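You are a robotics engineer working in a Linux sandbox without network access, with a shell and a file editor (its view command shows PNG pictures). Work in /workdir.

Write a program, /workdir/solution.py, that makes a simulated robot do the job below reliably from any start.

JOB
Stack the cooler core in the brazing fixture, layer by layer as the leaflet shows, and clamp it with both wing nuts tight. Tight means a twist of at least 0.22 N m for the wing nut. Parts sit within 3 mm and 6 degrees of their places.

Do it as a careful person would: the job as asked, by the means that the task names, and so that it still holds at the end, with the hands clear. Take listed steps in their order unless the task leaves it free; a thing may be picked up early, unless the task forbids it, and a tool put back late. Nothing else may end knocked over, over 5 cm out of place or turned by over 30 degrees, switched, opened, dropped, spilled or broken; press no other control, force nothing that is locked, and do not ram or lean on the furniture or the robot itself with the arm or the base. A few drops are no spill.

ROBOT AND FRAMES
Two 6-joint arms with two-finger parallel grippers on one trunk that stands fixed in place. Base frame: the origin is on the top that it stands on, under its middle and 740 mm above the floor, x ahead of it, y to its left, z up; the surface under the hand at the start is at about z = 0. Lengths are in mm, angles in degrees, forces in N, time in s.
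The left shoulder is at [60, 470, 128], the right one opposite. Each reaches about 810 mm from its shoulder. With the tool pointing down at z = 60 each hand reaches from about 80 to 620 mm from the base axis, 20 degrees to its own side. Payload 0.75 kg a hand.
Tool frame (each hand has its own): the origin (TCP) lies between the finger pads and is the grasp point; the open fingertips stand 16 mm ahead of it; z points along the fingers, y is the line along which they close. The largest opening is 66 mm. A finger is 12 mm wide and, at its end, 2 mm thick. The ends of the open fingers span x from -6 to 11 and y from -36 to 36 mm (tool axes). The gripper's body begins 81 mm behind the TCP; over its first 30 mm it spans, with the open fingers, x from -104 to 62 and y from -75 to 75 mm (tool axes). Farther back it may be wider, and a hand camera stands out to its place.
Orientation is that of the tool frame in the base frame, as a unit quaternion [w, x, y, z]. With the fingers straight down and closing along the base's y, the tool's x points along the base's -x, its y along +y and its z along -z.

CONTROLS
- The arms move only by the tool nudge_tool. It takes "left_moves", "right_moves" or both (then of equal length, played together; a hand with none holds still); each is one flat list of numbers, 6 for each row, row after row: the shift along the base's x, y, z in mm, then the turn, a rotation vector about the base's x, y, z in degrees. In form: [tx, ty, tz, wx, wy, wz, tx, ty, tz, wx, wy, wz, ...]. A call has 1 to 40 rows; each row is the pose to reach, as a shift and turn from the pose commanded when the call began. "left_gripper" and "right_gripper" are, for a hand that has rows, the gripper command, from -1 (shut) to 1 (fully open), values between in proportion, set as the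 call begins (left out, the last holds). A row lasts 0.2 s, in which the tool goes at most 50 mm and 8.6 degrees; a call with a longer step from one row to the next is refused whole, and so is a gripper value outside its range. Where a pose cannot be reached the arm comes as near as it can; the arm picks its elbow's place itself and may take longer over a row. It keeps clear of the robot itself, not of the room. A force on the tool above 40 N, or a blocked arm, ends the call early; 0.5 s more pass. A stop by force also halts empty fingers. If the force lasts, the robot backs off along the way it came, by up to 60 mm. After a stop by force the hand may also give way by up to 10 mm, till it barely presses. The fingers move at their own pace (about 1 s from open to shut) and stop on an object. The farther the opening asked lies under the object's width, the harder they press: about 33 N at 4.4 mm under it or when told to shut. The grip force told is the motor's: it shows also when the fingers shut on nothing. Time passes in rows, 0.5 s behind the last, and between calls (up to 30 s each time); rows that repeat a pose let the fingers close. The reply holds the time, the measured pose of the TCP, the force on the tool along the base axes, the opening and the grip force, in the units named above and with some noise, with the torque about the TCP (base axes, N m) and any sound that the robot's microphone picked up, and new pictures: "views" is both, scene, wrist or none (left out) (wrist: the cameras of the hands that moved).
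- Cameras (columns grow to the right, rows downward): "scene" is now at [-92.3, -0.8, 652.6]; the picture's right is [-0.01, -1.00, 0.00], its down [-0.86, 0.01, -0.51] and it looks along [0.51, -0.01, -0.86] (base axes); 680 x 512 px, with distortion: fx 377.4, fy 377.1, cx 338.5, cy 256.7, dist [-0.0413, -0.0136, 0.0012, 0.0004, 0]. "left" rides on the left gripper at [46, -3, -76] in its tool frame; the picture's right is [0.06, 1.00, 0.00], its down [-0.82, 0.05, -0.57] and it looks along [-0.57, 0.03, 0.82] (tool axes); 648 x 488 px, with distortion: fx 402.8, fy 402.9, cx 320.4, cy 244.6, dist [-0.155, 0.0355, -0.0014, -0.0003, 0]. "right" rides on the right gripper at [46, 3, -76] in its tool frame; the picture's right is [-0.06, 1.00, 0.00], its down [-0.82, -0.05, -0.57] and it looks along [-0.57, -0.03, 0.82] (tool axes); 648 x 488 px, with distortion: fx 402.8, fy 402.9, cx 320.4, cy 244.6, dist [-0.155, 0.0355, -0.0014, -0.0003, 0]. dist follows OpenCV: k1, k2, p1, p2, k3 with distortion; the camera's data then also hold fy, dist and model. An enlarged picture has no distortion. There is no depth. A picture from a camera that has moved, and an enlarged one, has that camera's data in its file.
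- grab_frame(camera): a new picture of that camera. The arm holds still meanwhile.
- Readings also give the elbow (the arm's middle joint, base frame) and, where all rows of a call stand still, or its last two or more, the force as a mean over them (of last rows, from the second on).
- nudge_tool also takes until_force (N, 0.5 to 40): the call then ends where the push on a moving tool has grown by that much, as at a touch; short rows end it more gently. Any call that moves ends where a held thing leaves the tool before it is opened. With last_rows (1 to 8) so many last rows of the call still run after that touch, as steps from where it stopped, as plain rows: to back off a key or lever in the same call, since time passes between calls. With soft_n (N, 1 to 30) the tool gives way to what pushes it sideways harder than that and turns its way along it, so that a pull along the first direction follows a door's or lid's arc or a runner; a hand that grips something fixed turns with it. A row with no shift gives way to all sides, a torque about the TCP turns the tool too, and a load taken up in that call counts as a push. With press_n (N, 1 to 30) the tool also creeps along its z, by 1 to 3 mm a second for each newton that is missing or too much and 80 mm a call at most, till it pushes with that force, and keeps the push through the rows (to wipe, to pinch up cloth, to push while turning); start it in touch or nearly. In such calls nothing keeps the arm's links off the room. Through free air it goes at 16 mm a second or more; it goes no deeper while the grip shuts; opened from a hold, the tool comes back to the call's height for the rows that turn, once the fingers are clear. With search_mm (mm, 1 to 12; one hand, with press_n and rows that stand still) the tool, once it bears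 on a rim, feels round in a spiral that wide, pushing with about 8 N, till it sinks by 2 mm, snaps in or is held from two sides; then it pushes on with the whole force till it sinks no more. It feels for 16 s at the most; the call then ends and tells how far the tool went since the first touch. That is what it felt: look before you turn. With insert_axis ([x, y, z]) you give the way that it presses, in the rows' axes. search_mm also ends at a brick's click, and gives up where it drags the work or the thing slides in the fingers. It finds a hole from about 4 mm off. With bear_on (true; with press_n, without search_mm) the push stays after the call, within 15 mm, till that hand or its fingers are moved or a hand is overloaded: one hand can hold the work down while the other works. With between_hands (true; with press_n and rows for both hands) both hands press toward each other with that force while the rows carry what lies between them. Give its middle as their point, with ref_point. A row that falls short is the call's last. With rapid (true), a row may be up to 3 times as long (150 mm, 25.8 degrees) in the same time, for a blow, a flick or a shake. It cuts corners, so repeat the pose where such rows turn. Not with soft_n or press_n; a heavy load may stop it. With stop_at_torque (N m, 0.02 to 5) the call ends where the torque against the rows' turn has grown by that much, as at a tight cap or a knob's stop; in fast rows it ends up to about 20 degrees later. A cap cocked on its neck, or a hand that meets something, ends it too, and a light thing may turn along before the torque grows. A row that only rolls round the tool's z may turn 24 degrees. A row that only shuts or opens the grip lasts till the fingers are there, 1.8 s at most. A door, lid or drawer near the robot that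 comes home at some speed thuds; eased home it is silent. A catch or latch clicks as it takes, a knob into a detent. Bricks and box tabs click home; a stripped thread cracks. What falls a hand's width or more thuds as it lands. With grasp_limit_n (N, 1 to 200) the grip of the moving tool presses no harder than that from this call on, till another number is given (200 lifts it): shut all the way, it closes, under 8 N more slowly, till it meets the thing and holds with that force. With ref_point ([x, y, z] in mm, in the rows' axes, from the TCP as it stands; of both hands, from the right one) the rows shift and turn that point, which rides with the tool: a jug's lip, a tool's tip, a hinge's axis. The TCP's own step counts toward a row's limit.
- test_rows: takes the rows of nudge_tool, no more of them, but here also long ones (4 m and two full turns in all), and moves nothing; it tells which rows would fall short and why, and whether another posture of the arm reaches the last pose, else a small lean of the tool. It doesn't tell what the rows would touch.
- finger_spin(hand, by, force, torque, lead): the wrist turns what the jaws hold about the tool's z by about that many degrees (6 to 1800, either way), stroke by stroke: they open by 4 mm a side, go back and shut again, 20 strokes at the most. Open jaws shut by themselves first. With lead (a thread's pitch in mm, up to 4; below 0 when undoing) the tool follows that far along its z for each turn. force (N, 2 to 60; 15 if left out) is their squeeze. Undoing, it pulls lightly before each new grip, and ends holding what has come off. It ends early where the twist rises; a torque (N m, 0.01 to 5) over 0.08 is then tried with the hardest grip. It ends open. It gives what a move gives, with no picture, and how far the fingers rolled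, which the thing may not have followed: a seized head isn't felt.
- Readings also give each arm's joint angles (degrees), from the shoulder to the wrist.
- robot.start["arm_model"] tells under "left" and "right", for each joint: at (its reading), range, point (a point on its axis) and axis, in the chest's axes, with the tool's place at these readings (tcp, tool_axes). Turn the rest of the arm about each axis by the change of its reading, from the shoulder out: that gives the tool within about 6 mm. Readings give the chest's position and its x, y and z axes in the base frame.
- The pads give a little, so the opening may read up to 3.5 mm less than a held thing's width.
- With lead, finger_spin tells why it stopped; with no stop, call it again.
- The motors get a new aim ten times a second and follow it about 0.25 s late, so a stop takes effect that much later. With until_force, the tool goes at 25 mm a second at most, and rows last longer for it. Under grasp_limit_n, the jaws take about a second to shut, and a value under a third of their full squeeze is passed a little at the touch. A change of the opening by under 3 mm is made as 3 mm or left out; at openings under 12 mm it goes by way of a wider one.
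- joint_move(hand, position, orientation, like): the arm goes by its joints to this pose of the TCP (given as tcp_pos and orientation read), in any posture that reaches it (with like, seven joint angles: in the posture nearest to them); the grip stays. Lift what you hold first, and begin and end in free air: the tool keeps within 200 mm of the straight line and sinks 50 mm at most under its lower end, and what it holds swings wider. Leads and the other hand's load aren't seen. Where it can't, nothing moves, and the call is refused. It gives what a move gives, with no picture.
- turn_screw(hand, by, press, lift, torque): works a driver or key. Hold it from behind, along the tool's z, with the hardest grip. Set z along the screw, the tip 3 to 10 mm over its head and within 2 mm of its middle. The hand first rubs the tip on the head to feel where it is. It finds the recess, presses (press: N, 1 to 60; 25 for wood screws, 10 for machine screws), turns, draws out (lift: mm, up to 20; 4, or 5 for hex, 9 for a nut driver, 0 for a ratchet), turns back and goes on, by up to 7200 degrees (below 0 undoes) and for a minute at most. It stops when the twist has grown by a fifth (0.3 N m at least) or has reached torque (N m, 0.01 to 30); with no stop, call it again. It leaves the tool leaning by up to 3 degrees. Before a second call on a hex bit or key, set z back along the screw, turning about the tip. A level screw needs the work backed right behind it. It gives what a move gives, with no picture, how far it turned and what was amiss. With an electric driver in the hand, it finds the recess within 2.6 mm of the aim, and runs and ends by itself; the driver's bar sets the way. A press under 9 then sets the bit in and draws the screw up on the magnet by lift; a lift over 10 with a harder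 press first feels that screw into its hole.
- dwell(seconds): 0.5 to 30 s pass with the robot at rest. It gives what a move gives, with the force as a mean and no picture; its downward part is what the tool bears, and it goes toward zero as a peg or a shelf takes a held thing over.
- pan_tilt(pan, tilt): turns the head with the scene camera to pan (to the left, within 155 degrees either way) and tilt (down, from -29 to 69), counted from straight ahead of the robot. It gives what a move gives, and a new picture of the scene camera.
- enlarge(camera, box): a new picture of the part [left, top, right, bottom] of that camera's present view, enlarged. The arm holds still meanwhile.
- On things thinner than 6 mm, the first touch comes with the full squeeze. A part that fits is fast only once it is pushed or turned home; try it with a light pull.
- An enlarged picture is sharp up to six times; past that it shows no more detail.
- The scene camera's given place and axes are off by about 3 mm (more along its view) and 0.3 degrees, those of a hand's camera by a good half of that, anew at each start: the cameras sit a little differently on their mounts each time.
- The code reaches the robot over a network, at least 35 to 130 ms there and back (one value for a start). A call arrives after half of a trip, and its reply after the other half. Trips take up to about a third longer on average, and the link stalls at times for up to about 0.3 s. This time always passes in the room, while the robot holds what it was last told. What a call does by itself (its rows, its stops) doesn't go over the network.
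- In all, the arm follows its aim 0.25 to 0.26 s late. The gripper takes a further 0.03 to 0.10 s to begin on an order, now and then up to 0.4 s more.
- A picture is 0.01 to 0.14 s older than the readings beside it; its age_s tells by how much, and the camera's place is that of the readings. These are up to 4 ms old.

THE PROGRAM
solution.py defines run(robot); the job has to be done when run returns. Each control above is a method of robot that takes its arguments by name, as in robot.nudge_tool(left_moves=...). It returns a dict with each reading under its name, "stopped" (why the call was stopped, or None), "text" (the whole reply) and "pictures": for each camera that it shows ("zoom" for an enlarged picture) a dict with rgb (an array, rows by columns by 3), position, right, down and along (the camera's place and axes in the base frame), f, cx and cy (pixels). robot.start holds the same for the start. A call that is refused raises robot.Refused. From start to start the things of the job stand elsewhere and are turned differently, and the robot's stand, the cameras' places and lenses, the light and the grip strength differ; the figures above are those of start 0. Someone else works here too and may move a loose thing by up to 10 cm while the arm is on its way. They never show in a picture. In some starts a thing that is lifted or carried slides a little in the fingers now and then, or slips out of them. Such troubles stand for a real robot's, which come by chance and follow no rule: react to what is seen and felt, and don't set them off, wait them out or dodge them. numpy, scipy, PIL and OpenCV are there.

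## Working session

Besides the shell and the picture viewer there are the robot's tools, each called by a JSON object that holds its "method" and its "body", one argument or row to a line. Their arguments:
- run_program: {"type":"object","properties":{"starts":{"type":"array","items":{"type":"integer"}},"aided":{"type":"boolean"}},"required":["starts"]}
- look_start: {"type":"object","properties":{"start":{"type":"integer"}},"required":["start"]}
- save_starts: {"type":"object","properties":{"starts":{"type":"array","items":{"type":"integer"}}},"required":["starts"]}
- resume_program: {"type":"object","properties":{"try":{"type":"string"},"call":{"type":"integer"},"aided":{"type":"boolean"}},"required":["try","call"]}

Start 0 reads:
time: 0.0
left_tcp_pos: [295.7, 195.9, 299.7]
left_orientation: [-0.003, 0.0, 1.0, 0.004]
left_wrist_force: [-0.3, -0.1, 0.3]
left_torque: [-0.02, 0.01, 0.01]
left_finger_gap: 66.0
left_grasp_force: 0.0
left_joint angles: [49.3, 2.6, 0.0, 73.0, 0.0, 105.0, 49.3]
left_elbow: [108.0, 414.8, 425.1]
right_tcp_pos: [282.1, -66.1, 245.2]
right_orientation: [-0.003, 0.0, 1.0, -0.006]
right_wrist_force: [0.7, 0.5, -0.6]
right_torque: [0.02, 0.0, -0.02]
right_finger_gap: 66.0
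right_grasp_force: 0.0
right_joint angles: [61.2, 22.6, 0.0, 55.2, 0.0, 102.9, 61.1]
right_elbow: [142.1, -321.0, 381.9]
chest position: [-0.0, 0.0, 127.9]
chest axes: [[1.0, 0.0, 0.0], [0.0, 1.0, 0.0], [0.0, 0.0, 1.0]]
head pan, tilt: [-0.7, 59.1]
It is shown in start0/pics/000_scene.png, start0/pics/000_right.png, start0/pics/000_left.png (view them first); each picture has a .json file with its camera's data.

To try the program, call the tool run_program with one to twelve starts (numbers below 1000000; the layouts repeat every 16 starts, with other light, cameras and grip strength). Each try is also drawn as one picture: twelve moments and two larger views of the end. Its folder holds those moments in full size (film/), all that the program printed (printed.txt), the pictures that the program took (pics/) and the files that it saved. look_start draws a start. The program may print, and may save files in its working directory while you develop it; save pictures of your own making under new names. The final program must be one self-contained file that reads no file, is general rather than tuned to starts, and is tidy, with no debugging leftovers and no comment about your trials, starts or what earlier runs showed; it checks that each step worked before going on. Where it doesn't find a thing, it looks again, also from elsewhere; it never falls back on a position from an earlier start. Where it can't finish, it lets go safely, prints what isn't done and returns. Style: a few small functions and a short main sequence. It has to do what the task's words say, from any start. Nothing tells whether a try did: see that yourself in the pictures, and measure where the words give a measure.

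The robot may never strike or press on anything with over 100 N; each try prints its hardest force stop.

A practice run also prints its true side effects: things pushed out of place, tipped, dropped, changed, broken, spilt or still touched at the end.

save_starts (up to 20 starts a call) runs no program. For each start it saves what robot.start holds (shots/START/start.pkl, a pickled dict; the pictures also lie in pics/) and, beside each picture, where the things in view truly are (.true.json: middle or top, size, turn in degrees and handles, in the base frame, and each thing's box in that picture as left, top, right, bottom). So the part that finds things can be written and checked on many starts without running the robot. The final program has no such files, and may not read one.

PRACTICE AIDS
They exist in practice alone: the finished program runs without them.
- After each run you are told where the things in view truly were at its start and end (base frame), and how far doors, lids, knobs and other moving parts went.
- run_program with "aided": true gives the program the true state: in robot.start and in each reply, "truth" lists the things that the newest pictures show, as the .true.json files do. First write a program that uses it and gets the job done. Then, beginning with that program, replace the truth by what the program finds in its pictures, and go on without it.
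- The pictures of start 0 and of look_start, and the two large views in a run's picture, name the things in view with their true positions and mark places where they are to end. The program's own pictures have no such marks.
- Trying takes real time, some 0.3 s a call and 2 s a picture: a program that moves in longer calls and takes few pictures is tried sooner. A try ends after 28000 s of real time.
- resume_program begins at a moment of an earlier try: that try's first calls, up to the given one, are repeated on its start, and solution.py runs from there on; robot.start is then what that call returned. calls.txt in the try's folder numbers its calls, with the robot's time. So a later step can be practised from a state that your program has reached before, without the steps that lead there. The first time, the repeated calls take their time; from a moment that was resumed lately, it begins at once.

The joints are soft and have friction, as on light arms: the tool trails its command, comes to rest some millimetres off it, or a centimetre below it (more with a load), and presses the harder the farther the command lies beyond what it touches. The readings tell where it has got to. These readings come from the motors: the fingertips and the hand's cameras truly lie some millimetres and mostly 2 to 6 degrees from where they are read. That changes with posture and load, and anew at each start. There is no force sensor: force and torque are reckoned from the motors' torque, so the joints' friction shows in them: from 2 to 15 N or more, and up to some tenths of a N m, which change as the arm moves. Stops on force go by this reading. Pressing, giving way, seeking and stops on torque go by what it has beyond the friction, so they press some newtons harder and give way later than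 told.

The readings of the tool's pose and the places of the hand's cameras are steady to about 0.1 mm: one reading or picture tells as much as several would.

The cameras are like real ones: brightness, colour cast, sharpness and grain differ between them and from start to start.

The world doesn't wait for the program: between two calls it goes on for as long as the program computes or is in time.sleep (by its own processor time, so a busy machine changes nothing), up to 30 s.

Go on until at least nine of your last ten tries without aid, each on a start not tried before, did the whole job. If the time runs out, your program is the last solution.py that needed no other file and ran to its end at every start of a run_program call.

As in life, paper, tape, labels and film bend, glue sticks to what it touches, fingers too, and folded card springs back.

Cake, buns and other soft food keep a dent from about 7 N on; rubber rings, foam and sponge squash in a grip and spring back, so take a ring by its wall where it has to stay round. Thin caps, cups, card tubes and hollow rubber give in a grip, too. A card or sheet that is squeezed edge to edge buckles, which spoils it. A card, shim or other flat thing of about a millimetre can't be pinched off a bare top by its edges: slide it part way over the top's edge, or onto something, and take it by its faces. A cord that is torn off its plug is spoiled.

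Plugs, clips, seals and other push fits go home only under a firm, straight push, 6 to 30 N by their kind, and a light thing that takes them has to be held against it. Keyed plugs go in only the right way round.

```bash
cd /workdir; ls -laR . | head -50; for f in start0/pics/*.json; do echo $f; cat $f; echo; done; nproc; free -g; python3 -V
```

```text
.:
total 16
drwxr-xr-x  4 agent agent 4096 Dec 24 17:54 .
drwxr-xr-x 22 root  root  4096 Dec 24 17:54 ..
drwxr-xr-x  2 agent agent 4096 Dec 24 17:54 pics
drwxr-xr-x  3 agent agent 4096 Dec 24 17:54 start0

./pics:
total 8
drwxr-xr-x 2 agent agent 4096 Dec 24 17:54 .
drwxr-xr-x 4 agent agent 4096 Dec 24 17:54 ..

./start0:
total 12
drwxr-xr-x 3 agent agent 4096 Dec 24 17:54 .
drwxr-xr-x 4 agent agent 4096 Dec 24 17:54 ..
drwxr-xr-x 2 agent agent 4096 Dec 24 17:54 pics

./start0/pics:
total 1336
drwxr-xr-x 2 agent agent   4096 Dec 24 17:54 .
drwxr-xr-x 3 agent agent   4096 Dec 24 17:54 ..
-rw-r--r-- 1 agent agent    271 Jan  1  1970 000_left.json
-rw-r--r-- 1 agent agent 401754 Jan  1  1970 000_left.png
-rw-r--r-- 1 agent agent    274 Jan  1  1970 000_right.json
-rw-r--r-- 1 agent agent 426181 Jan  1  1970 000_right.png
-rw-r--r-- 1 agent agent    271 Jan  1  1970 000_scene.json
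-rw-r--r-- 1 agent agent 510522 Jan  1  1970 000_scene.png
start0/pics/000_left.json
{"position": [249.3, 192.6, 375.7], "right": [-0.06, 0.9981, 0.0078], "down": [0.8197, 0.0449, 0.571], "along": [0.5697, 0.0407, -0.8209], "f": 402.8, "cx": 320.4, "cy": 244.6, "fy": 402.9, "dist": [-0.155, 0.0355, -0.0014, -0.0003, 0], "model": "radial", "age_s": 0.036}
start0/pics/000_right.json
{"position": [236.7, -62.0, 320.9], "right": [0.0591, 0.9982, -0.0121], "down": [0.8195, -0.0415, 0.5715], "along": [0.57, -0.0437, -0.8205], "f": 402.8, "cx": 320.4, "cy": 244.6, "fy": 402.9, "dist": [-0.155, 0.0355, -0.0014, -0.0003, 0], "model": "radial", "age_s": 0.022}
start0/pics/000_scene.json
{"position": [-92.3, -0.8, 652.6], "right": [-0.0116, -0.9999, 0.0], "down": [-0.8579, 0.01, -0.5138], "along": [0.5137, -0.006, -0.8579], "f": 377.4, "cx": 338.5, "cy": 256.7, "fy": 377.1, "dist": [-0.0413, -0.0136, 0.0012, 0.0004, 0], "model": "radial", "age_s": 0.046}
2
               total        used        free      shared  buff/cache   available
Mem:               3           0           3           0           0           3
Swap:              0           0           0
Python 3.13.15
```

View /workdir/start0/pics/000_scene.png

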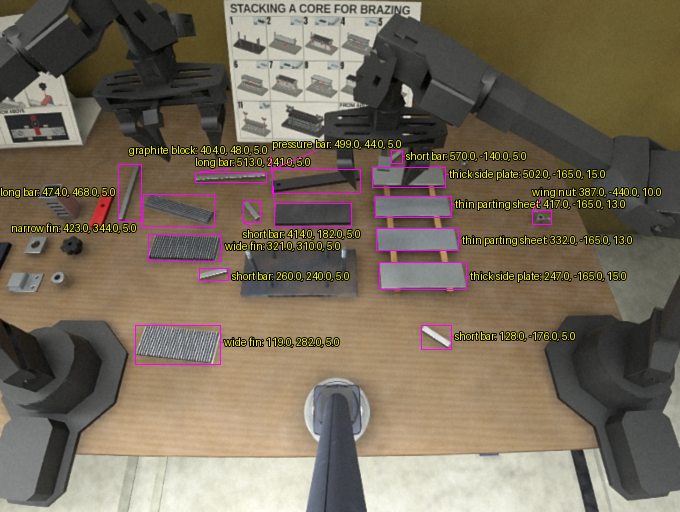

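View /workdir/start0/pics/000_right.png

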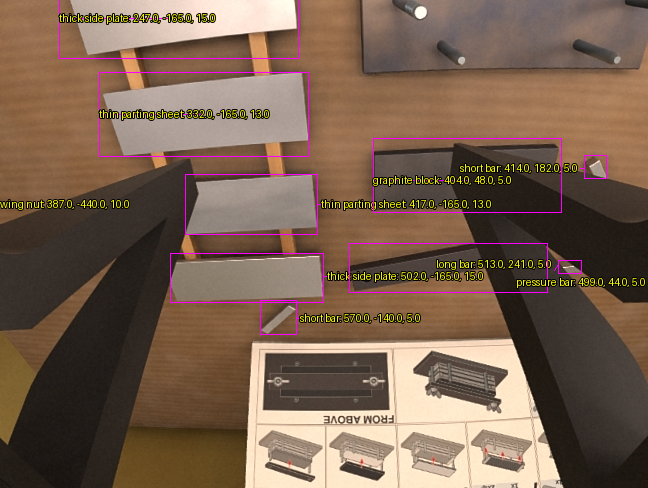

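View /workdir/start0/pics/000_left.png

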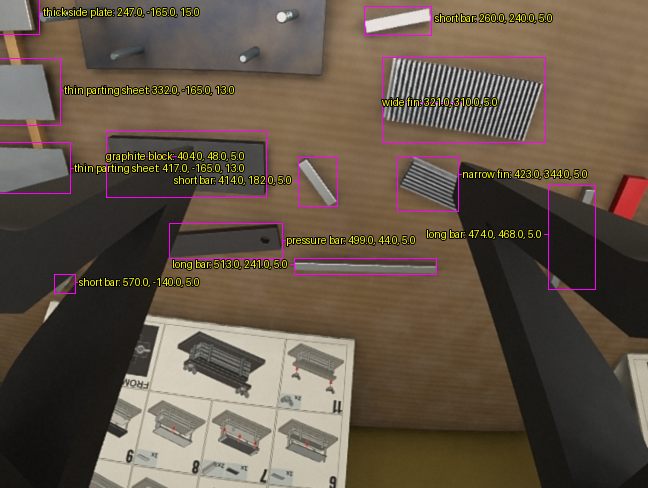

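{"method": "save_starts", "body": {
  "starts": [0,1,2,3,4,5,6,7,8,9,10,11,12,13,14,15]
}}

```text
shots/0: start.pkl, pics/000_scene.true.json, pics/000_right.true.json, pics/000_left.true.json
shots/1: start.pkl, pics/000_scene.true.json, pics/000_right.true.json, pics/000_left.true.json
shots/2: start.pkl, pics/000_scene.true.json, pics/000_right.true.json, pics/000_left.true.json
shots/3: start.pkl, pics/000_scene.true.json, pics/000_right.true.json, pics/000_left.true.json
shots/4: start.pkl, pics/000_scene.true.json, pics/000_right.true.json, pics/000_left.true.json
shots/5: start.pkl, pics/000_scene.true.json, pics/000_right.true.json, pics/000_left.true.json
shots/6: start.pkl, pics/000_scene.true.json, pics/000_right.true.json, pics/000_left.true.json
shots/7: start.pkl, pics/000_scene.true.json, pics/000_right.true.json, pics/000_left.true.json
shots/8: start.pkl, pics/000_scene.true.json, pics/000_right.true.json, pics/000_left.true.json
shots/9: start.pkl, pics/000_scene.true.json, pics/000_right.true.json, pics/000_left.true.json
shots/10: start.pkl, pics/000_scene.true.json, pics/000_right.true.json, pics/000_left.true.json
shots/11: start.pkl, pics/000_scene.true.json, pics/000_right.true.json, pics/000_left.true.json
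shots/12: start.pkl, pics/000_scene.true.json, pics/000_right.true.json, pics/000_left.true.json
shots/13: start.pkl, pics/000_scene.true.json, pics/000_right.true.json, pics/000_left.true.json
shots/14: start.pkl, pics/000_scene.true.json, pics/000_right.true.json, pics/000_left.true.json
shots/15: start.pkl, pics/000_scene.true.json, pics/000_right.true.json, pics/000_left.true.json
```

```bash
cd /workdir; ls -R shots | head -30; ls pics | head; cat shots/0/pics/*scene*.true.json; python3 -c "
import pickle
s=pickle.load(open('shots/0/start.pkl','rb'))
for k,v in s.items():
    if k!='pictures': print(k, v)
"; pip list 2>/dev/null
```

```text
shots:
0
1
10
11
12
13
14
15
2
3
4
5
6
7
8
9

shots/0:
pics
start.pkl

shots/0/pics:
000_left.json
000_left.png
000_left.true.json
000_right.json
000_right.png
000_right.true.json
000_scene.json
{"time_s": 0.0, "things": [{"name": "thick side plate", "centre": [502.0, -165.0, 15.0], "size": [160.0, 54.0, 5.0], "yaw": -90.0, "tilt": 0, "foot_top_z": [12.0, 17.0], "box": [372, 167, 445, 187]}, {"name": "short bar", "centre": [570.0, -140.0, 5.0], "size": [10.0, 54.0, 10.0], "yaw": 46.0, "tilt": 0, "foot_top_z": [0.0, 10.0], "box": [391, 150, 402, 163]}, {"name": "short bar", "centre": [128.0, -176.0, 5.0], "size": [10.0, 54.0, 10.0], "yaw": -37.0, "tilt": 0, "foot_top_z": [0.0, 10.0], "box": [421, 325, 451, 349]}, {"name": "wide fin", "centre": [321.0, 310.0, 5.0], "size": [139.0, 54.0, 10.0], "yaw": -93.0, "tilt": 0, "foot_top_z": [0.0, 10.0], "box": [148, 234, 221, 261]}, {"name": "thin parting sheet", "centre": [417.0, -165.0, 13.0], "size": [160.0, 54.0, 2.0], "yaw": -90.0, "tilt": 0, "foot_top_z": [12.0, 14.0], "box": [375, 196, 451, 217]}, {"name": "long bar", "centre": [513.0, 241.0, 5.0], "size": [160.0, 10.0, 10.0], "yaw":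 -87.0, "tilt": 0, "foot_top_z": [0.0, 10.0], "box": [195, 172, 266, 182]}, {"name": "long bar", "centre": [474.0, 468.0, 5.0], "size": [160.0, 10.0, 10.0], "yaw": 2.0, "tilt": 0, "foot_top_z": [0.0, 10.0], "box": [118, 164, 141, 221]}, {"name": "narrow fin", "centre": [423.0, 344.0, 5.0], "size": [160.0, 33.0, 10.0], "yaw": -109.0, "tilt": 0, "foot_top_z": [0.0, 10.0], "box": [143, 194, 214, 226]}, {"name": "thin parting sheet", "centre": [332.0, -165.0, 13.0], "size": [160.0, 54.0, 2.0], "yaw": -90.0, "tilt": 0, "foot_top_z": [12.0, 14.0], "box": [376, 228, 458, 250]}, {"name": "short bar", "centre": [260.0, 240.0, 5.0], "size": [10.0, 54.0, 10.0], "yaw": 16.0, "tilt": 0, "foot_top_z": [0.0, 10.0], "box": [199, 268, 228, 280]}, {"name": "short bar", "centre": [414.0, 182.0, 5.0], "size": [10.0, 54.0, 10.0], "yaw": -53.0, "tilt": 0, "foot_top_z": [0.0, 10.0], "box": [243, 201, 260, 222]}, {"name": "wide fin", "centre": [119.0, 282.0, 5.0], "size": [139.0, 54.0, 10.0], "yaw": -96.0, "tilt": 0, "foot_top_z": [0.0, 10.0], "box": [135, 325, 220, 364]}, {"name": "thick side plate", "centre": [247.0, -165.0, 15.0], "size": [160.0, 54.0, 5.0], "yaw": -90.0, "tilt": 0, "foot_top_z": [12.0, 17.0], "box": [379, 262, 466, 289]}, {"name": "graphite block", "centre": [404.0, 48.0, 5.0], "size": [160.0, 54.0, 10.0], "yaw": -90.0, "tilt": 0, "foot_top_z": [0.0, 10.0], "box": [274, 203, 351, 226]}, {"name": "pressure bar", "centre": [499.0, 44.0, 5.0], "size": [200.0, 28.0, 10.0], "yaw": -80.0, "tilt": 0, "foot_top_z": [0.0, 10.0], "box": [272, 169, 360, 193]}, {"name": "wing nut", "centre": [387.0, -440.0, 10.0], "size": [40.0, 17.0, 20.0], "yaw": 47.0, "tilt": 0, "foot_top_z": [0.0, 20.0], "box": [532, 210, 551, 224]}]}stopped None
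text time: 0.0
left_tcp_pos: [295.7, 195.9, 299.7]
left_orientation: [-0.003, 0.0, 1.0, 0.004]
left_wrist_force: [-0.3, -0.1, 0.3]
left_torque: [-0.02, 0.01, 0.01]
left_finger_gap: 66.0
left_grasp_force: 0.0
left_joint angles: [49.3, 2.6, 0.0, 73.0, 0.0, 105.0, 49.3]
left_elbow: [108.0, 414.8, 425.1]
right_tcp_pos: [282.1, -66.1, 245.2]
right_orientation: [-0.003, 0.0, 1.0, -0.006]
right_wrist_force: [0.7, 0.5, -0.6]
right_torque: [0.02, 0.0, -0.02]
right_finger_gap: 66.0
right_grasp_force: 0.0
right_joint angles: [61.2, 22.6, 0.0, 55.2, 0.0, 102.9, 61.1]
right_elbow: [142.1, -321.0, 381.9]
chest position: [-0.0, 0.0, 127.9]
chest axes: [[1.0, 0.0, 0.0], [0.0, 1.0, 0.0], [0.0, 0.0, 1.0]]
head pan, tilt: [-0.7, 59.1]
time 0.0
left_tcp_pos [295.7, 195.9, 299.7]
left_orientation [-0.003, 0.0, 1.0, 0.004]
left_wrist_force [-0.3, -0.1, 0.3]
left_torque [-0.02, 0.01, 0.01]
left_finger_gap 66.0
left_grasp_force 0.0
left_joint angles [49.3, 2.6, 0.0, 73.0, 0.0, 105.0, 49.3]
left_elbow [108.0, 414.8, 425.1]
right_tcp_pos [282.1, -66.1, 245.2]
right_orientation [-0.003, 0.0, 1.0, -0.006]
right_wrist_force [0.7, 0.5, -0.6]
right_torque [0.02, 0.0, -0.02]
right_finger_gap 66.0
right_grasp_force 0.0
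right_joint angles [61.2, 22.6, 0.0, 55.2, 0.0, 102.9, 61.1]
right_elbow [142.1, -321.0, 381.9]
chest position [-0.0, 0.0, 127.9]
chest axes [[1.0, 0.0, 0.0], [0.0, 1.0, 0.0], [0.0, 0.0, 1.0]]
head pan, tilt [-0.7, 59.1]
arm_model {'left': {'at': [49.32, 2.59, 0.0, 73.02, -0.02, 104.97, 49.3], 'range': [[-175.0, 175.0], [-104.0, 70.0], [0.0, 0.0], [2.0, 178.0], [-175.0, 175.0], [-105.0, 126.0], [-175.0, 175.0]], 'point': [[60.0, 470.0, -48.0], [60.0, 470.0, 0.0], [60.0, 470.0, 0.0], [107.6, 414.6, 297.0], [233.9, 267.7, 346.7], [297.0, 194.2, 371.6], [296.3, 195.1, 266.8]], 'axis': [[0.0, 0.0, -1.0], [0.7584, 0.6518, 0.0], [0.0, 0.0, 0.0], [0.7584, 0.6518, 0.0], [-0.6313, 0.7346, -0.2485], [0.7583, 0.6519, 0.0004], [0.0064, -0.008, 0.9999]], 'slides': [False, False, False, False, False, False, False], 'tcp': [295.8, 195.8, 171.8], 'tool_axes': [[-1.0, -0.0006, 0.0056], [-0.0005, 1.0, 0.008], [-0.0056, 0.008, -1.0]]}, 'right': {'at': [61.2, 22.64, 0.0, 55.24, 0.0, 102.86, 61.1], 'range': [[-175.0, 175.0], [-104.0, 70.0], [0.0, 0.0], [2.0, 178.0], [-175.0, 175.0], [-105.0, 126.0], [-175.0, 175.0]], 'point': [[60.0, -470.0, -48.0], [60.0, -470.0, 0.0], [60.0, -470.0, 0.0], [142.1, -320.6, 254.0], [236.4, -149.3, 295.9], [283.5, -63.6, 316.9], [282.8, -64.8, 212.2]], 'axis': [[0.0, 0.0, 1.0], [-0.8763, 0.4818, 0.0], [0.0, 0.0, 0.0], [-0.8763, 0.4818, 0.0], [0.4711, 0.8568, 0.2098], [-0.8763, 0.4818, 0.0], [-0.0063, -0.0115, -0.9999]], 'slides': [False, False, False, False, False, False, False], 'tcp': [282.3, -65.9, 117.2], 'tool_axes': [[-1.0, -0.0008, 0.0055], [-0.0009, 0.9999, -0.0115], [-0.0055, -0.0115, -0.9999]]}}
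```

```bash
cd /workdir; cat > solution.py <<'E'
import numpy as np, cv2
def sv(n,p): cv2.imwrite(n+'.png', p['rgb'][:,:,::-1])
def run(robot):
    r=robot.nudge_tool(left_moves=sum([[0,i*25,0,0,0,0] for i in range(1,9)],[]), right_moves=sum([[0,-i*40,0,0,0,0] for i in range(1,9)],[]),views='both')
    print(r['text'])
    r=robot.pan_tilt(pan=0,tilt=40)
    print(r['text'])
    for b in [[200,80,460,300],[215,100,335,190],[320,100,440,190],[215,170,335,260],[320,170,440,260]]:
        r=robot.enlarge(camera='scene',box=b)
        print(r['text'], {k:v for k,v in r['pictures']['zoom'].items() if k!='rgb'}, r['pictures']['zoom']['rgb'].shape)
    r=robot.pan_tilt(pan=0,tilt=60)
    r=robot.enlarge(camera='scene',box=[230,210,370,315])
    r=robot.pan_tilt(pan=40,tilt=50)
    r=robot.pan_tilt(pan=-40,tilt=50)
E
python3 - <<'E'
import cv2,numpy as np
ims=[cv2.imread(f'/workdir/shots/{i}/pics/000_scene.png') for i in range(16)]
for k in range(4):
    a=ims[4*k:4*k+4]
    cv2.imwrite(f'/workdir/m{k}.png',np.vstack([np.hstack(a[:2]),np.hstack(a[2:])]))
E
```

```text
(no output)
```

{"method": "run_program", "body": {
  "starts": [0]
}}

```text
start 0: the program ran to its end; ended at 10 s after 11 calls; force stops 0; side effects: none; picture: runs/002_start0/film.png
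truly, at the start (base frame, mm): thick side plate middle [502.0, -165.0, 15.0], turned -90.0 degrees; short bar middle [570.0, -140.0, 5.0], turned 46.0 degrees; short bar middle [128.0, -176.0, 5.0], turned -37.0 degrees; wide fin middle [321.0, 310.0, 5.0], turned -93.0 degrees; thin parting sheet middle [417.0, -165.0, 13.0], turned -90.0 degrees; long bar middle [513.0, 241.0, 5.0], turned -87.0 degrees; long bar middle [474.0, 468.0, 5.0], turned 2.0 degrees; narrow fin middle [423.0, 344.0, 5.0], turned -109.0 degrees; thin parting sheet middle [332.0, -165.0, 13.0], turned -90.0 degrees; short bar middle [260.0, 240.0, 5.0], turned 16.0 degrees; short bar middle [414.0, 182.0, 5.0], turned -53.0 degrees; wide fin middle [119.0, 282.0, 5.0], turned -96.0 degrees; thick side plate middle [247.0, -165.0, 15.0], turned -90.0 degrees; graphite block middle [404.0, 48.0, 5.0], turned -90.0 degrees; pressure bar middle [499.0, 44.0, 5.0], turned -80.0 degrees; wing nut middle [387.0, -440.0, 10.0], turned 47.0 degrees
truly, at the end (base frame, mm): thick side plate middle [502.0, -165.0, 15.0], turned -90.0 degrees; short bar middle [570.0, -140.0, 5.0], turned 46.0 degrees; short bar middle [128.0, -176.0, 5.0], turned -37.0 degrees; wide fin middle [321.0, 310.0, 5.0], turned -93.0 degrees; thin parting sheet middle [417.0, -165.0, 13.0], turned -90.0 degrees; long bar middle [513.0, 241.0, 5.0], turned -87.0 degrees; long bar middle [474.0, 468.0, 5.0], turned 2.0 degrees; narrow fin middle [423.0, 344.0, 5.0], turned -109.0 degrees; thin parting sheet middle [332.0, -165.0, 13.0], turned -90.0 degrees; short bar middle [260.0, 240.0, 5.0], turned 16.0 degrees; short bar middle [414.0, 182.0, 5.0], turned -53.0 degrees; thick side plate middle [247.0, -165.0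, 15.0], turned -90.0 degrees; graphite block middle [404.0, 48.0, 5.0], turned -90.0 degrees; pressure bar middle [499.0, 44.0, 5.0], turned -80.0 degrees; wing nut middle [387.0, -440.0, 10.0], turned 47.0 degrees; wing nut middle [552.0, -305.0, 10.0], turned 163.0 degrees
w a turn about the tool's z of: [190.0, -150.0]
right joints allow a turn about the tool's z of: [150.0, -190.0]
chest position: [-0.0, 0.0, 127.9]
chest axes: [[1.0, 0.0, 0.0], [0.0, 1.0, 0.0], [0.0, 0.0, 1.0]]
head pan, tilt: [-0.7, 59.1]
time: 3.6
left_tcp_pos: [297.7, 394.8, 300.0]
left_orientation: [-0.008, -0.001, 1.0, -0.001]
left_wrist_force: [5.6, -1.9, 2.8]
left_torque: [-0.01, -0.21, 0.04]
left_finger_gap: 66.0
left_grasp_force: 0.1
left_joint angles: [17.2, -18.7, 0.0, 95.6, 0.4, 104.0, 17.4]
left_elbow: [22.0, 482.0, 430.9]
right_tcp_pos: [285.1, -385.0, 252.2]
right_orientation: [-0.007, 0.0, 1.0, -0.002]
right_wrist_force: [4.9, 2.1, 2.8]
right_torque: [0.01, -0.17, 0.02]
right_finger_gap: 66.0
right_grasp_force: 0.1
right_joint angles: [20.6, -21.7, 0.0, 107.3, 0.1, 95.2, 20.5]
right_elbow: [7.9, -490.2, 429.1]
chest position: [-0.0, 0.0, 127.9]
chest axes: [[1.0, 0.0, 0.0], [0.0, 1.0, 0.0], [0.0, 0.0, 1.0]]
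head pan, tilt: [-0.1, 40.1]
2.29 times; it has an f, cx and cy of its own {'position': array([-7.500e+01, -2.000e-01,  6.782e+02]), 'right': array([-0.0014, -1.    ,  0.    ]), 'down': array([-0.6437,  0.0009, -0.7652]), 'along': array([ 0.7652, -0.001 , -0.6438]), 'f': 865.0, 'cx': 360.3, 'cy': 413.4, 'age_s': 0.041} (513, 680, 3)
5.56 times; it has an f, cx and cy of its own {'position': array([-7.500e+01, -2.000e-01,  6.782e+02]), 'right': array([-0.0014, -1.    ,  0.    ]), 'down': array([-0.6437,  0.0009, -0.7652]), 'along': array([ 0.7652, -0.001 , -0.6437]), 'f': 2098.1, 'cx': 698.1, 'cy': 884.9, 'age_s': 0.035} (513, 680, 3)
5.58 times; it has an f, cx and cy of its own {'position': array([-7.500e+01, -2.000e-01,  6.782e+02]), 'right': array([-0.0014, -1.    ,  0.    ]), 'down': array([-0.6437,  0.0009, -0.7652]), 'along': array([ 0.7652, -0.001 , -0.6437]), 'f': 2106.3, 'cx': 105.5, 'cy': 886.4, 'age_s': 0.042} (513, 680, 3)
5.62 times; it has an f, cx and cy of its own {'position': array([-7.500e+01, -2.000e-01,  6.782e+02]), 'right': array([-0.0014, -1.    ,  0.    ]), 'down': array([-0.6437,  0.0009, -0.7652]), 'along': array([ 0.7652, -0.001 , -0.6437]), 'f': 2120.8, 'cx': 699.7, 'cy': 493.2, 'age_s': 0.05} (513, 680, 3)
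5.64 times; it has an f, cx and cy of its own {'position': array([-7.500e+01, -2.000e-01,  6.782e+02]), 'right': array([-0.0014, -1.    ,  0.    ]), 'down': array([-0.6437,  0.0009, -0.7652]), 'along': array([ 0.7652, -0.001 , -0.6437]), 'f': 2127.2, 'cx': 104.5, 'cy': 493.5, 'age_s': 0.047} (513, 680, 3)
```

```bash
cd /workdir; ls -R runs | head -70; cat runs/002_start0/calls.txt; cat runs/002_start0/printed.txt | head -50
```

```text
runs:
002_start0

runs/002_start0:
calls.txt
film
film.png
pics
printed.txt
solution.py

runs/002_start0/film:
00_0s.png
01_2s.png
02_2s.png
03_4s.png
04_4s.png
05_6s.png
06_6s.png
07_8s.png
08_8s.png
09_10s.png
10_10s.png
11_10s.png

runs/002_start0/pics:
000_left.json
000_left.png
000_right.json
000_right.png
000_scene.json
000_scene.png
001_left.json
001_left.png
001_right.json
001_right.png
001_scene.json
001_scene.png
002_scene.json
002_scene.png
003_zoom.json
003_zoom.png
004_zoom.json
004_zoom.png
005_zoom.json
005_zoom.png
006_zoom.json
006_zoom.png
007_zoom.json
007_zoom.png
008_scene.json
008_scene.png
009_zoom.json
009_zoom.png
010_scene.json
010_scene.png
011_scene.json
011_scene.png
1 2.2 s nudge_tool
2 3.6 s pan_tilt
3 3.8 s enlarge
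4 3.9 s enlarge
5 4.1 s enlarge
6 4.2 s enlarge
7 4.3 s enlarge
8 5.8 s pan_tilt
9 5.9 s enlarge
10 7.6 s pan_tilt
11 9.7 s pan_tilt
time: 2.2
left_tcp_pos: [297.8, 394.1, 300.3]
left_orientation: [-0.007, 0.0, 1.0, -0.001]
left_wrist_force: [6.2, -2.4, 3.2]
left_torque: [-0.06, -0.19, 0.02]
left_finger_gap: 66.0
left_grasp_force: 0.1
left_joint angles: [17.4, -18.7, 0.0, 95.5, 0.3, 104.0, 17.5]
left_elbow: [22.0, 482.0, 430.9]
right_tcp_pos: [285.4, -383.5, 252.9]
right_orientation: [-0.006, -0.002, 1.0, -0.001]
right_wrist_force: [5.1, 1.1, 2.1]
right_torque: [0.06, -0.16, -0.01]
right_finger_gap: 66.0
right_grasp_force: 0.1
right_joint angles: [20.9, -21.6, 0.0, 107.1, 0.1, 95.2, 20.7]
right_elbow: [7.9, -490.2, 429.1]
left joints allow a turn about the tool's z of: [190.0, -150.0]
right joints allow a turn about the tool's z of: [150.0, -190.0]
chest position: [-0.0, 0.0, 127.9]
chest axes: [[1.0, 0.0, 0.0], [0.0, 1.0, 0.0], [0.0, 0.0, 1.0]]
head pan, tilt: [-0.7, 59.1]
time: 3.6
left_tcp_pos: [297.7, 394.8, 300.0]
left_orientation: [-0.008, -0.001, 1.0, -0.001]
left_wrist_force: [5.6, -1.9, 2.8]
left_torque: [-0.01, -0.21, 0.04]
left_finger_gap: 66.0
left_grasp_force: 0.1
left_joint angles: [17.2, -18.7, 0.0, 95.6, 0.4, 104.0, 17.4]
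left_elbow: [22.0, 482.0, 430.9]
right_tcp_pos: [285.1, -385.0, 252.2]
right_orientation: [-0.007, 0.0, 1.0, -0.002]
right_wrist_force: [4.9, 2.1, 2.8]
right_torque: [0.01, -0.17, 0.02]
right_finger_gap: 66.0
right_grasp_force: 0.1
right_joint angles: [20.6, -21.7, 0.0, 107.3, 0.1, 95.2, 20.5]
right_elbow: [7.9, -490.2, 429.1]
chest position: [-0.0, 0.0, 127.9]
chest axes: [[1.0, 0.0, 0.0], [0.0, 1.0, 0.0], [0.0, 0.0, 1.0]]
head pan, tilt: [-0.1, 40.1]
2.29 times; it has an f, cx and cy of its own {'position': array([-7.500e+01, -2.000e-01,  6.782e+02]), 'right': array([-0.0014, -1.    ,  0.    ]), 'down': array([-0.6437,  0.0009, -0.7652]), 'along': array([ 0.7652, -0.001 , -0.6438]), 'f': 865.0, 'cx': 360.3, 'cy': 413.4, 'age_s': 0.041} (513, 680, 3)
5.56 times; it has an f, cx and cy of its own {'position': array([-7.500e+01, -2.000e-01,  6.782e+02]), 'right': array([-0.0014, -1.    ,  0.    ]), 'down': array([-0.6437,  0.0009, -0.7652]), 'along': array([ 0.7652, -0.001 , -0.6437]), 'f': 2098.1, 'cx': 698.1, 'cy': 884.9, 'age_s': 0.035} (513, 680, 3)
5.58 times; it has an f, cx and cy of its own {'position': array([-7.500e+01, -2.000e-01,  6.782e+02]), 'right': array([-0.0014, -1.    ,  0.    ]), 'down': array([-0.6437,  0.0009, -0.7652]), 'along': array([ 0.7652, -0.001 , -0.6437]), 'f': 2106.3, 'cx': 105.5, 'cy': 886.4, 'age_s': 0.042} (513, 680, 3)
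5.62 times; it has an f, cx and cy of its own {'position': array([-7.500e+01, -2.000e-01,  6.782e+02]), 'right': array([-0.0014, -1.    ,  0.    ]), 'down': array([-0.6437,  0.0009, -0.7652]), 'along': array([ 0.7652, -0.001 , -0.6437]), 'f': 2120.8, 'cx': 699.7, 'cy': 493.2, 'age_s': 0.05} (513, 680, 3)
5.64 times; it has an f, cx and cy of its own {'position': array([-7.500e+01, -2.000e-01,  6.782e+02]), 'right': array([-0.0014, -1.    ,  0.    ]), 'down': array([-0.6437,  0.0009, -0.7652]), 'along': array([ 0.7652, -0.001 , -0.6437]), 'f': 2127.2, 'cx': 104.5, 'cy': 493.5, 'age_s': 0.047} (513, 680, 3)
```

View /workdir/runs/002_start0/film.png

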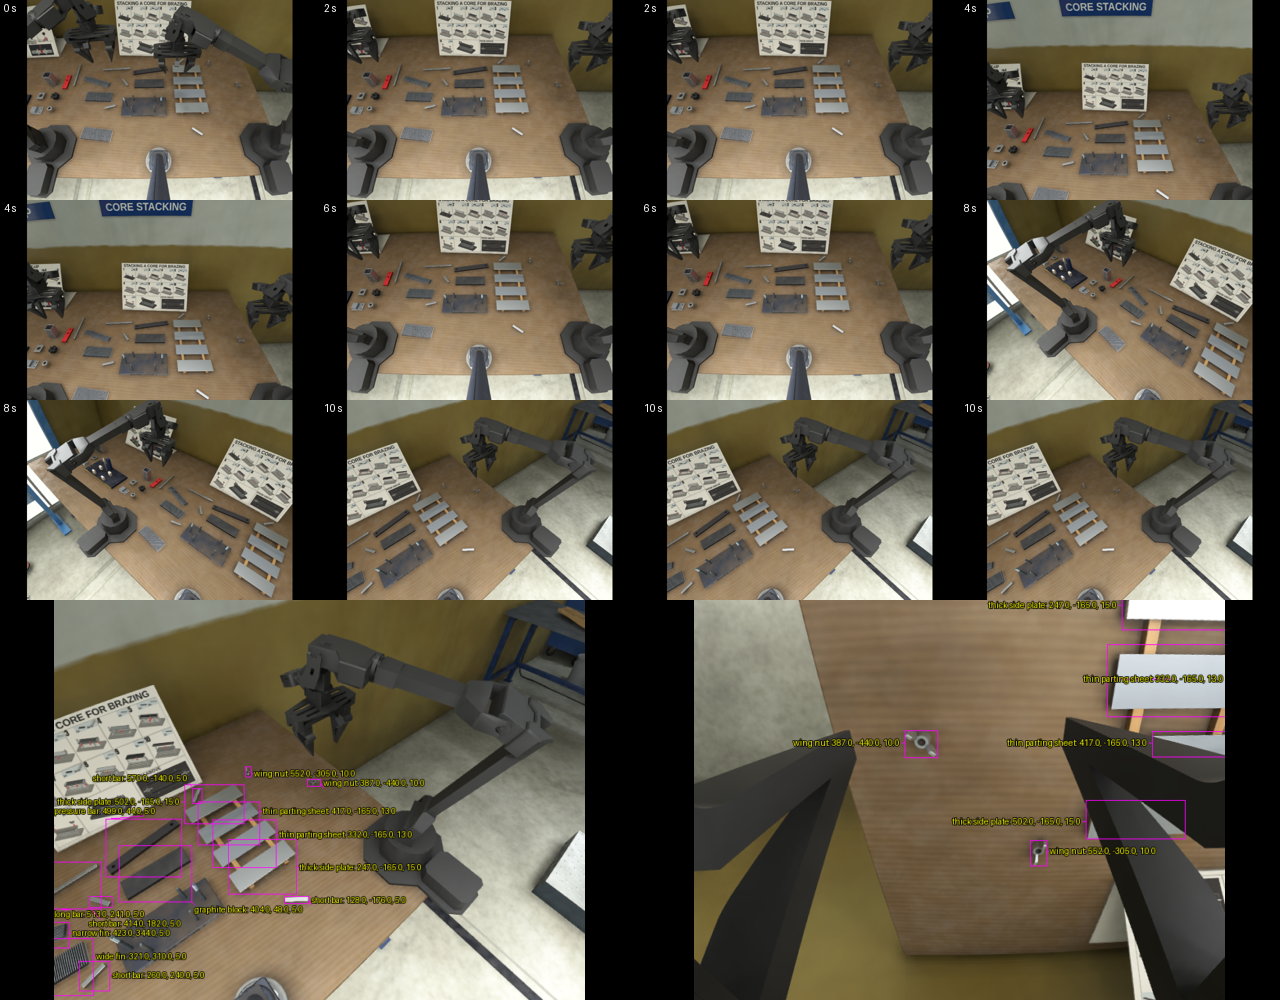

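View /workdir/runs/002_start0/pics/003_zoom.png

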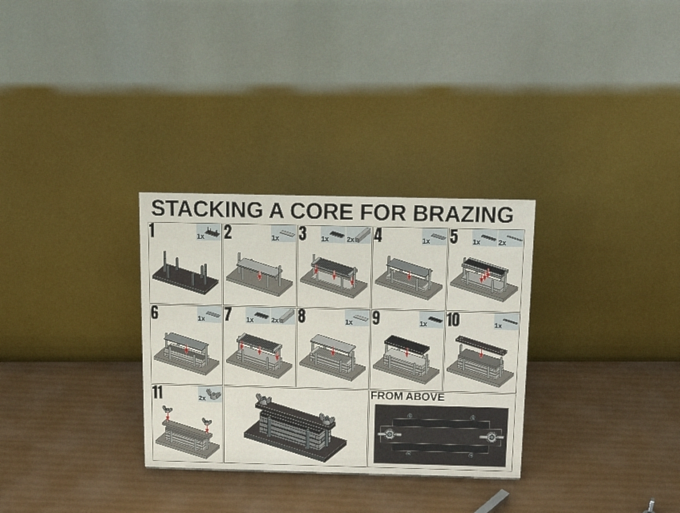

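```bash
cd /workdir; python3 - <<'E'
import cv2,numpy as np
a=[cv2.imread(f'runs/002_start0/pics/00{i}_zoom.png') for i in (4,5,6,7)]
cv2.imwrite('v.png',np.vstack([np.hstack(a[:2]),np.hstack(a[2:])]))
E
```

```text
(no output)
```

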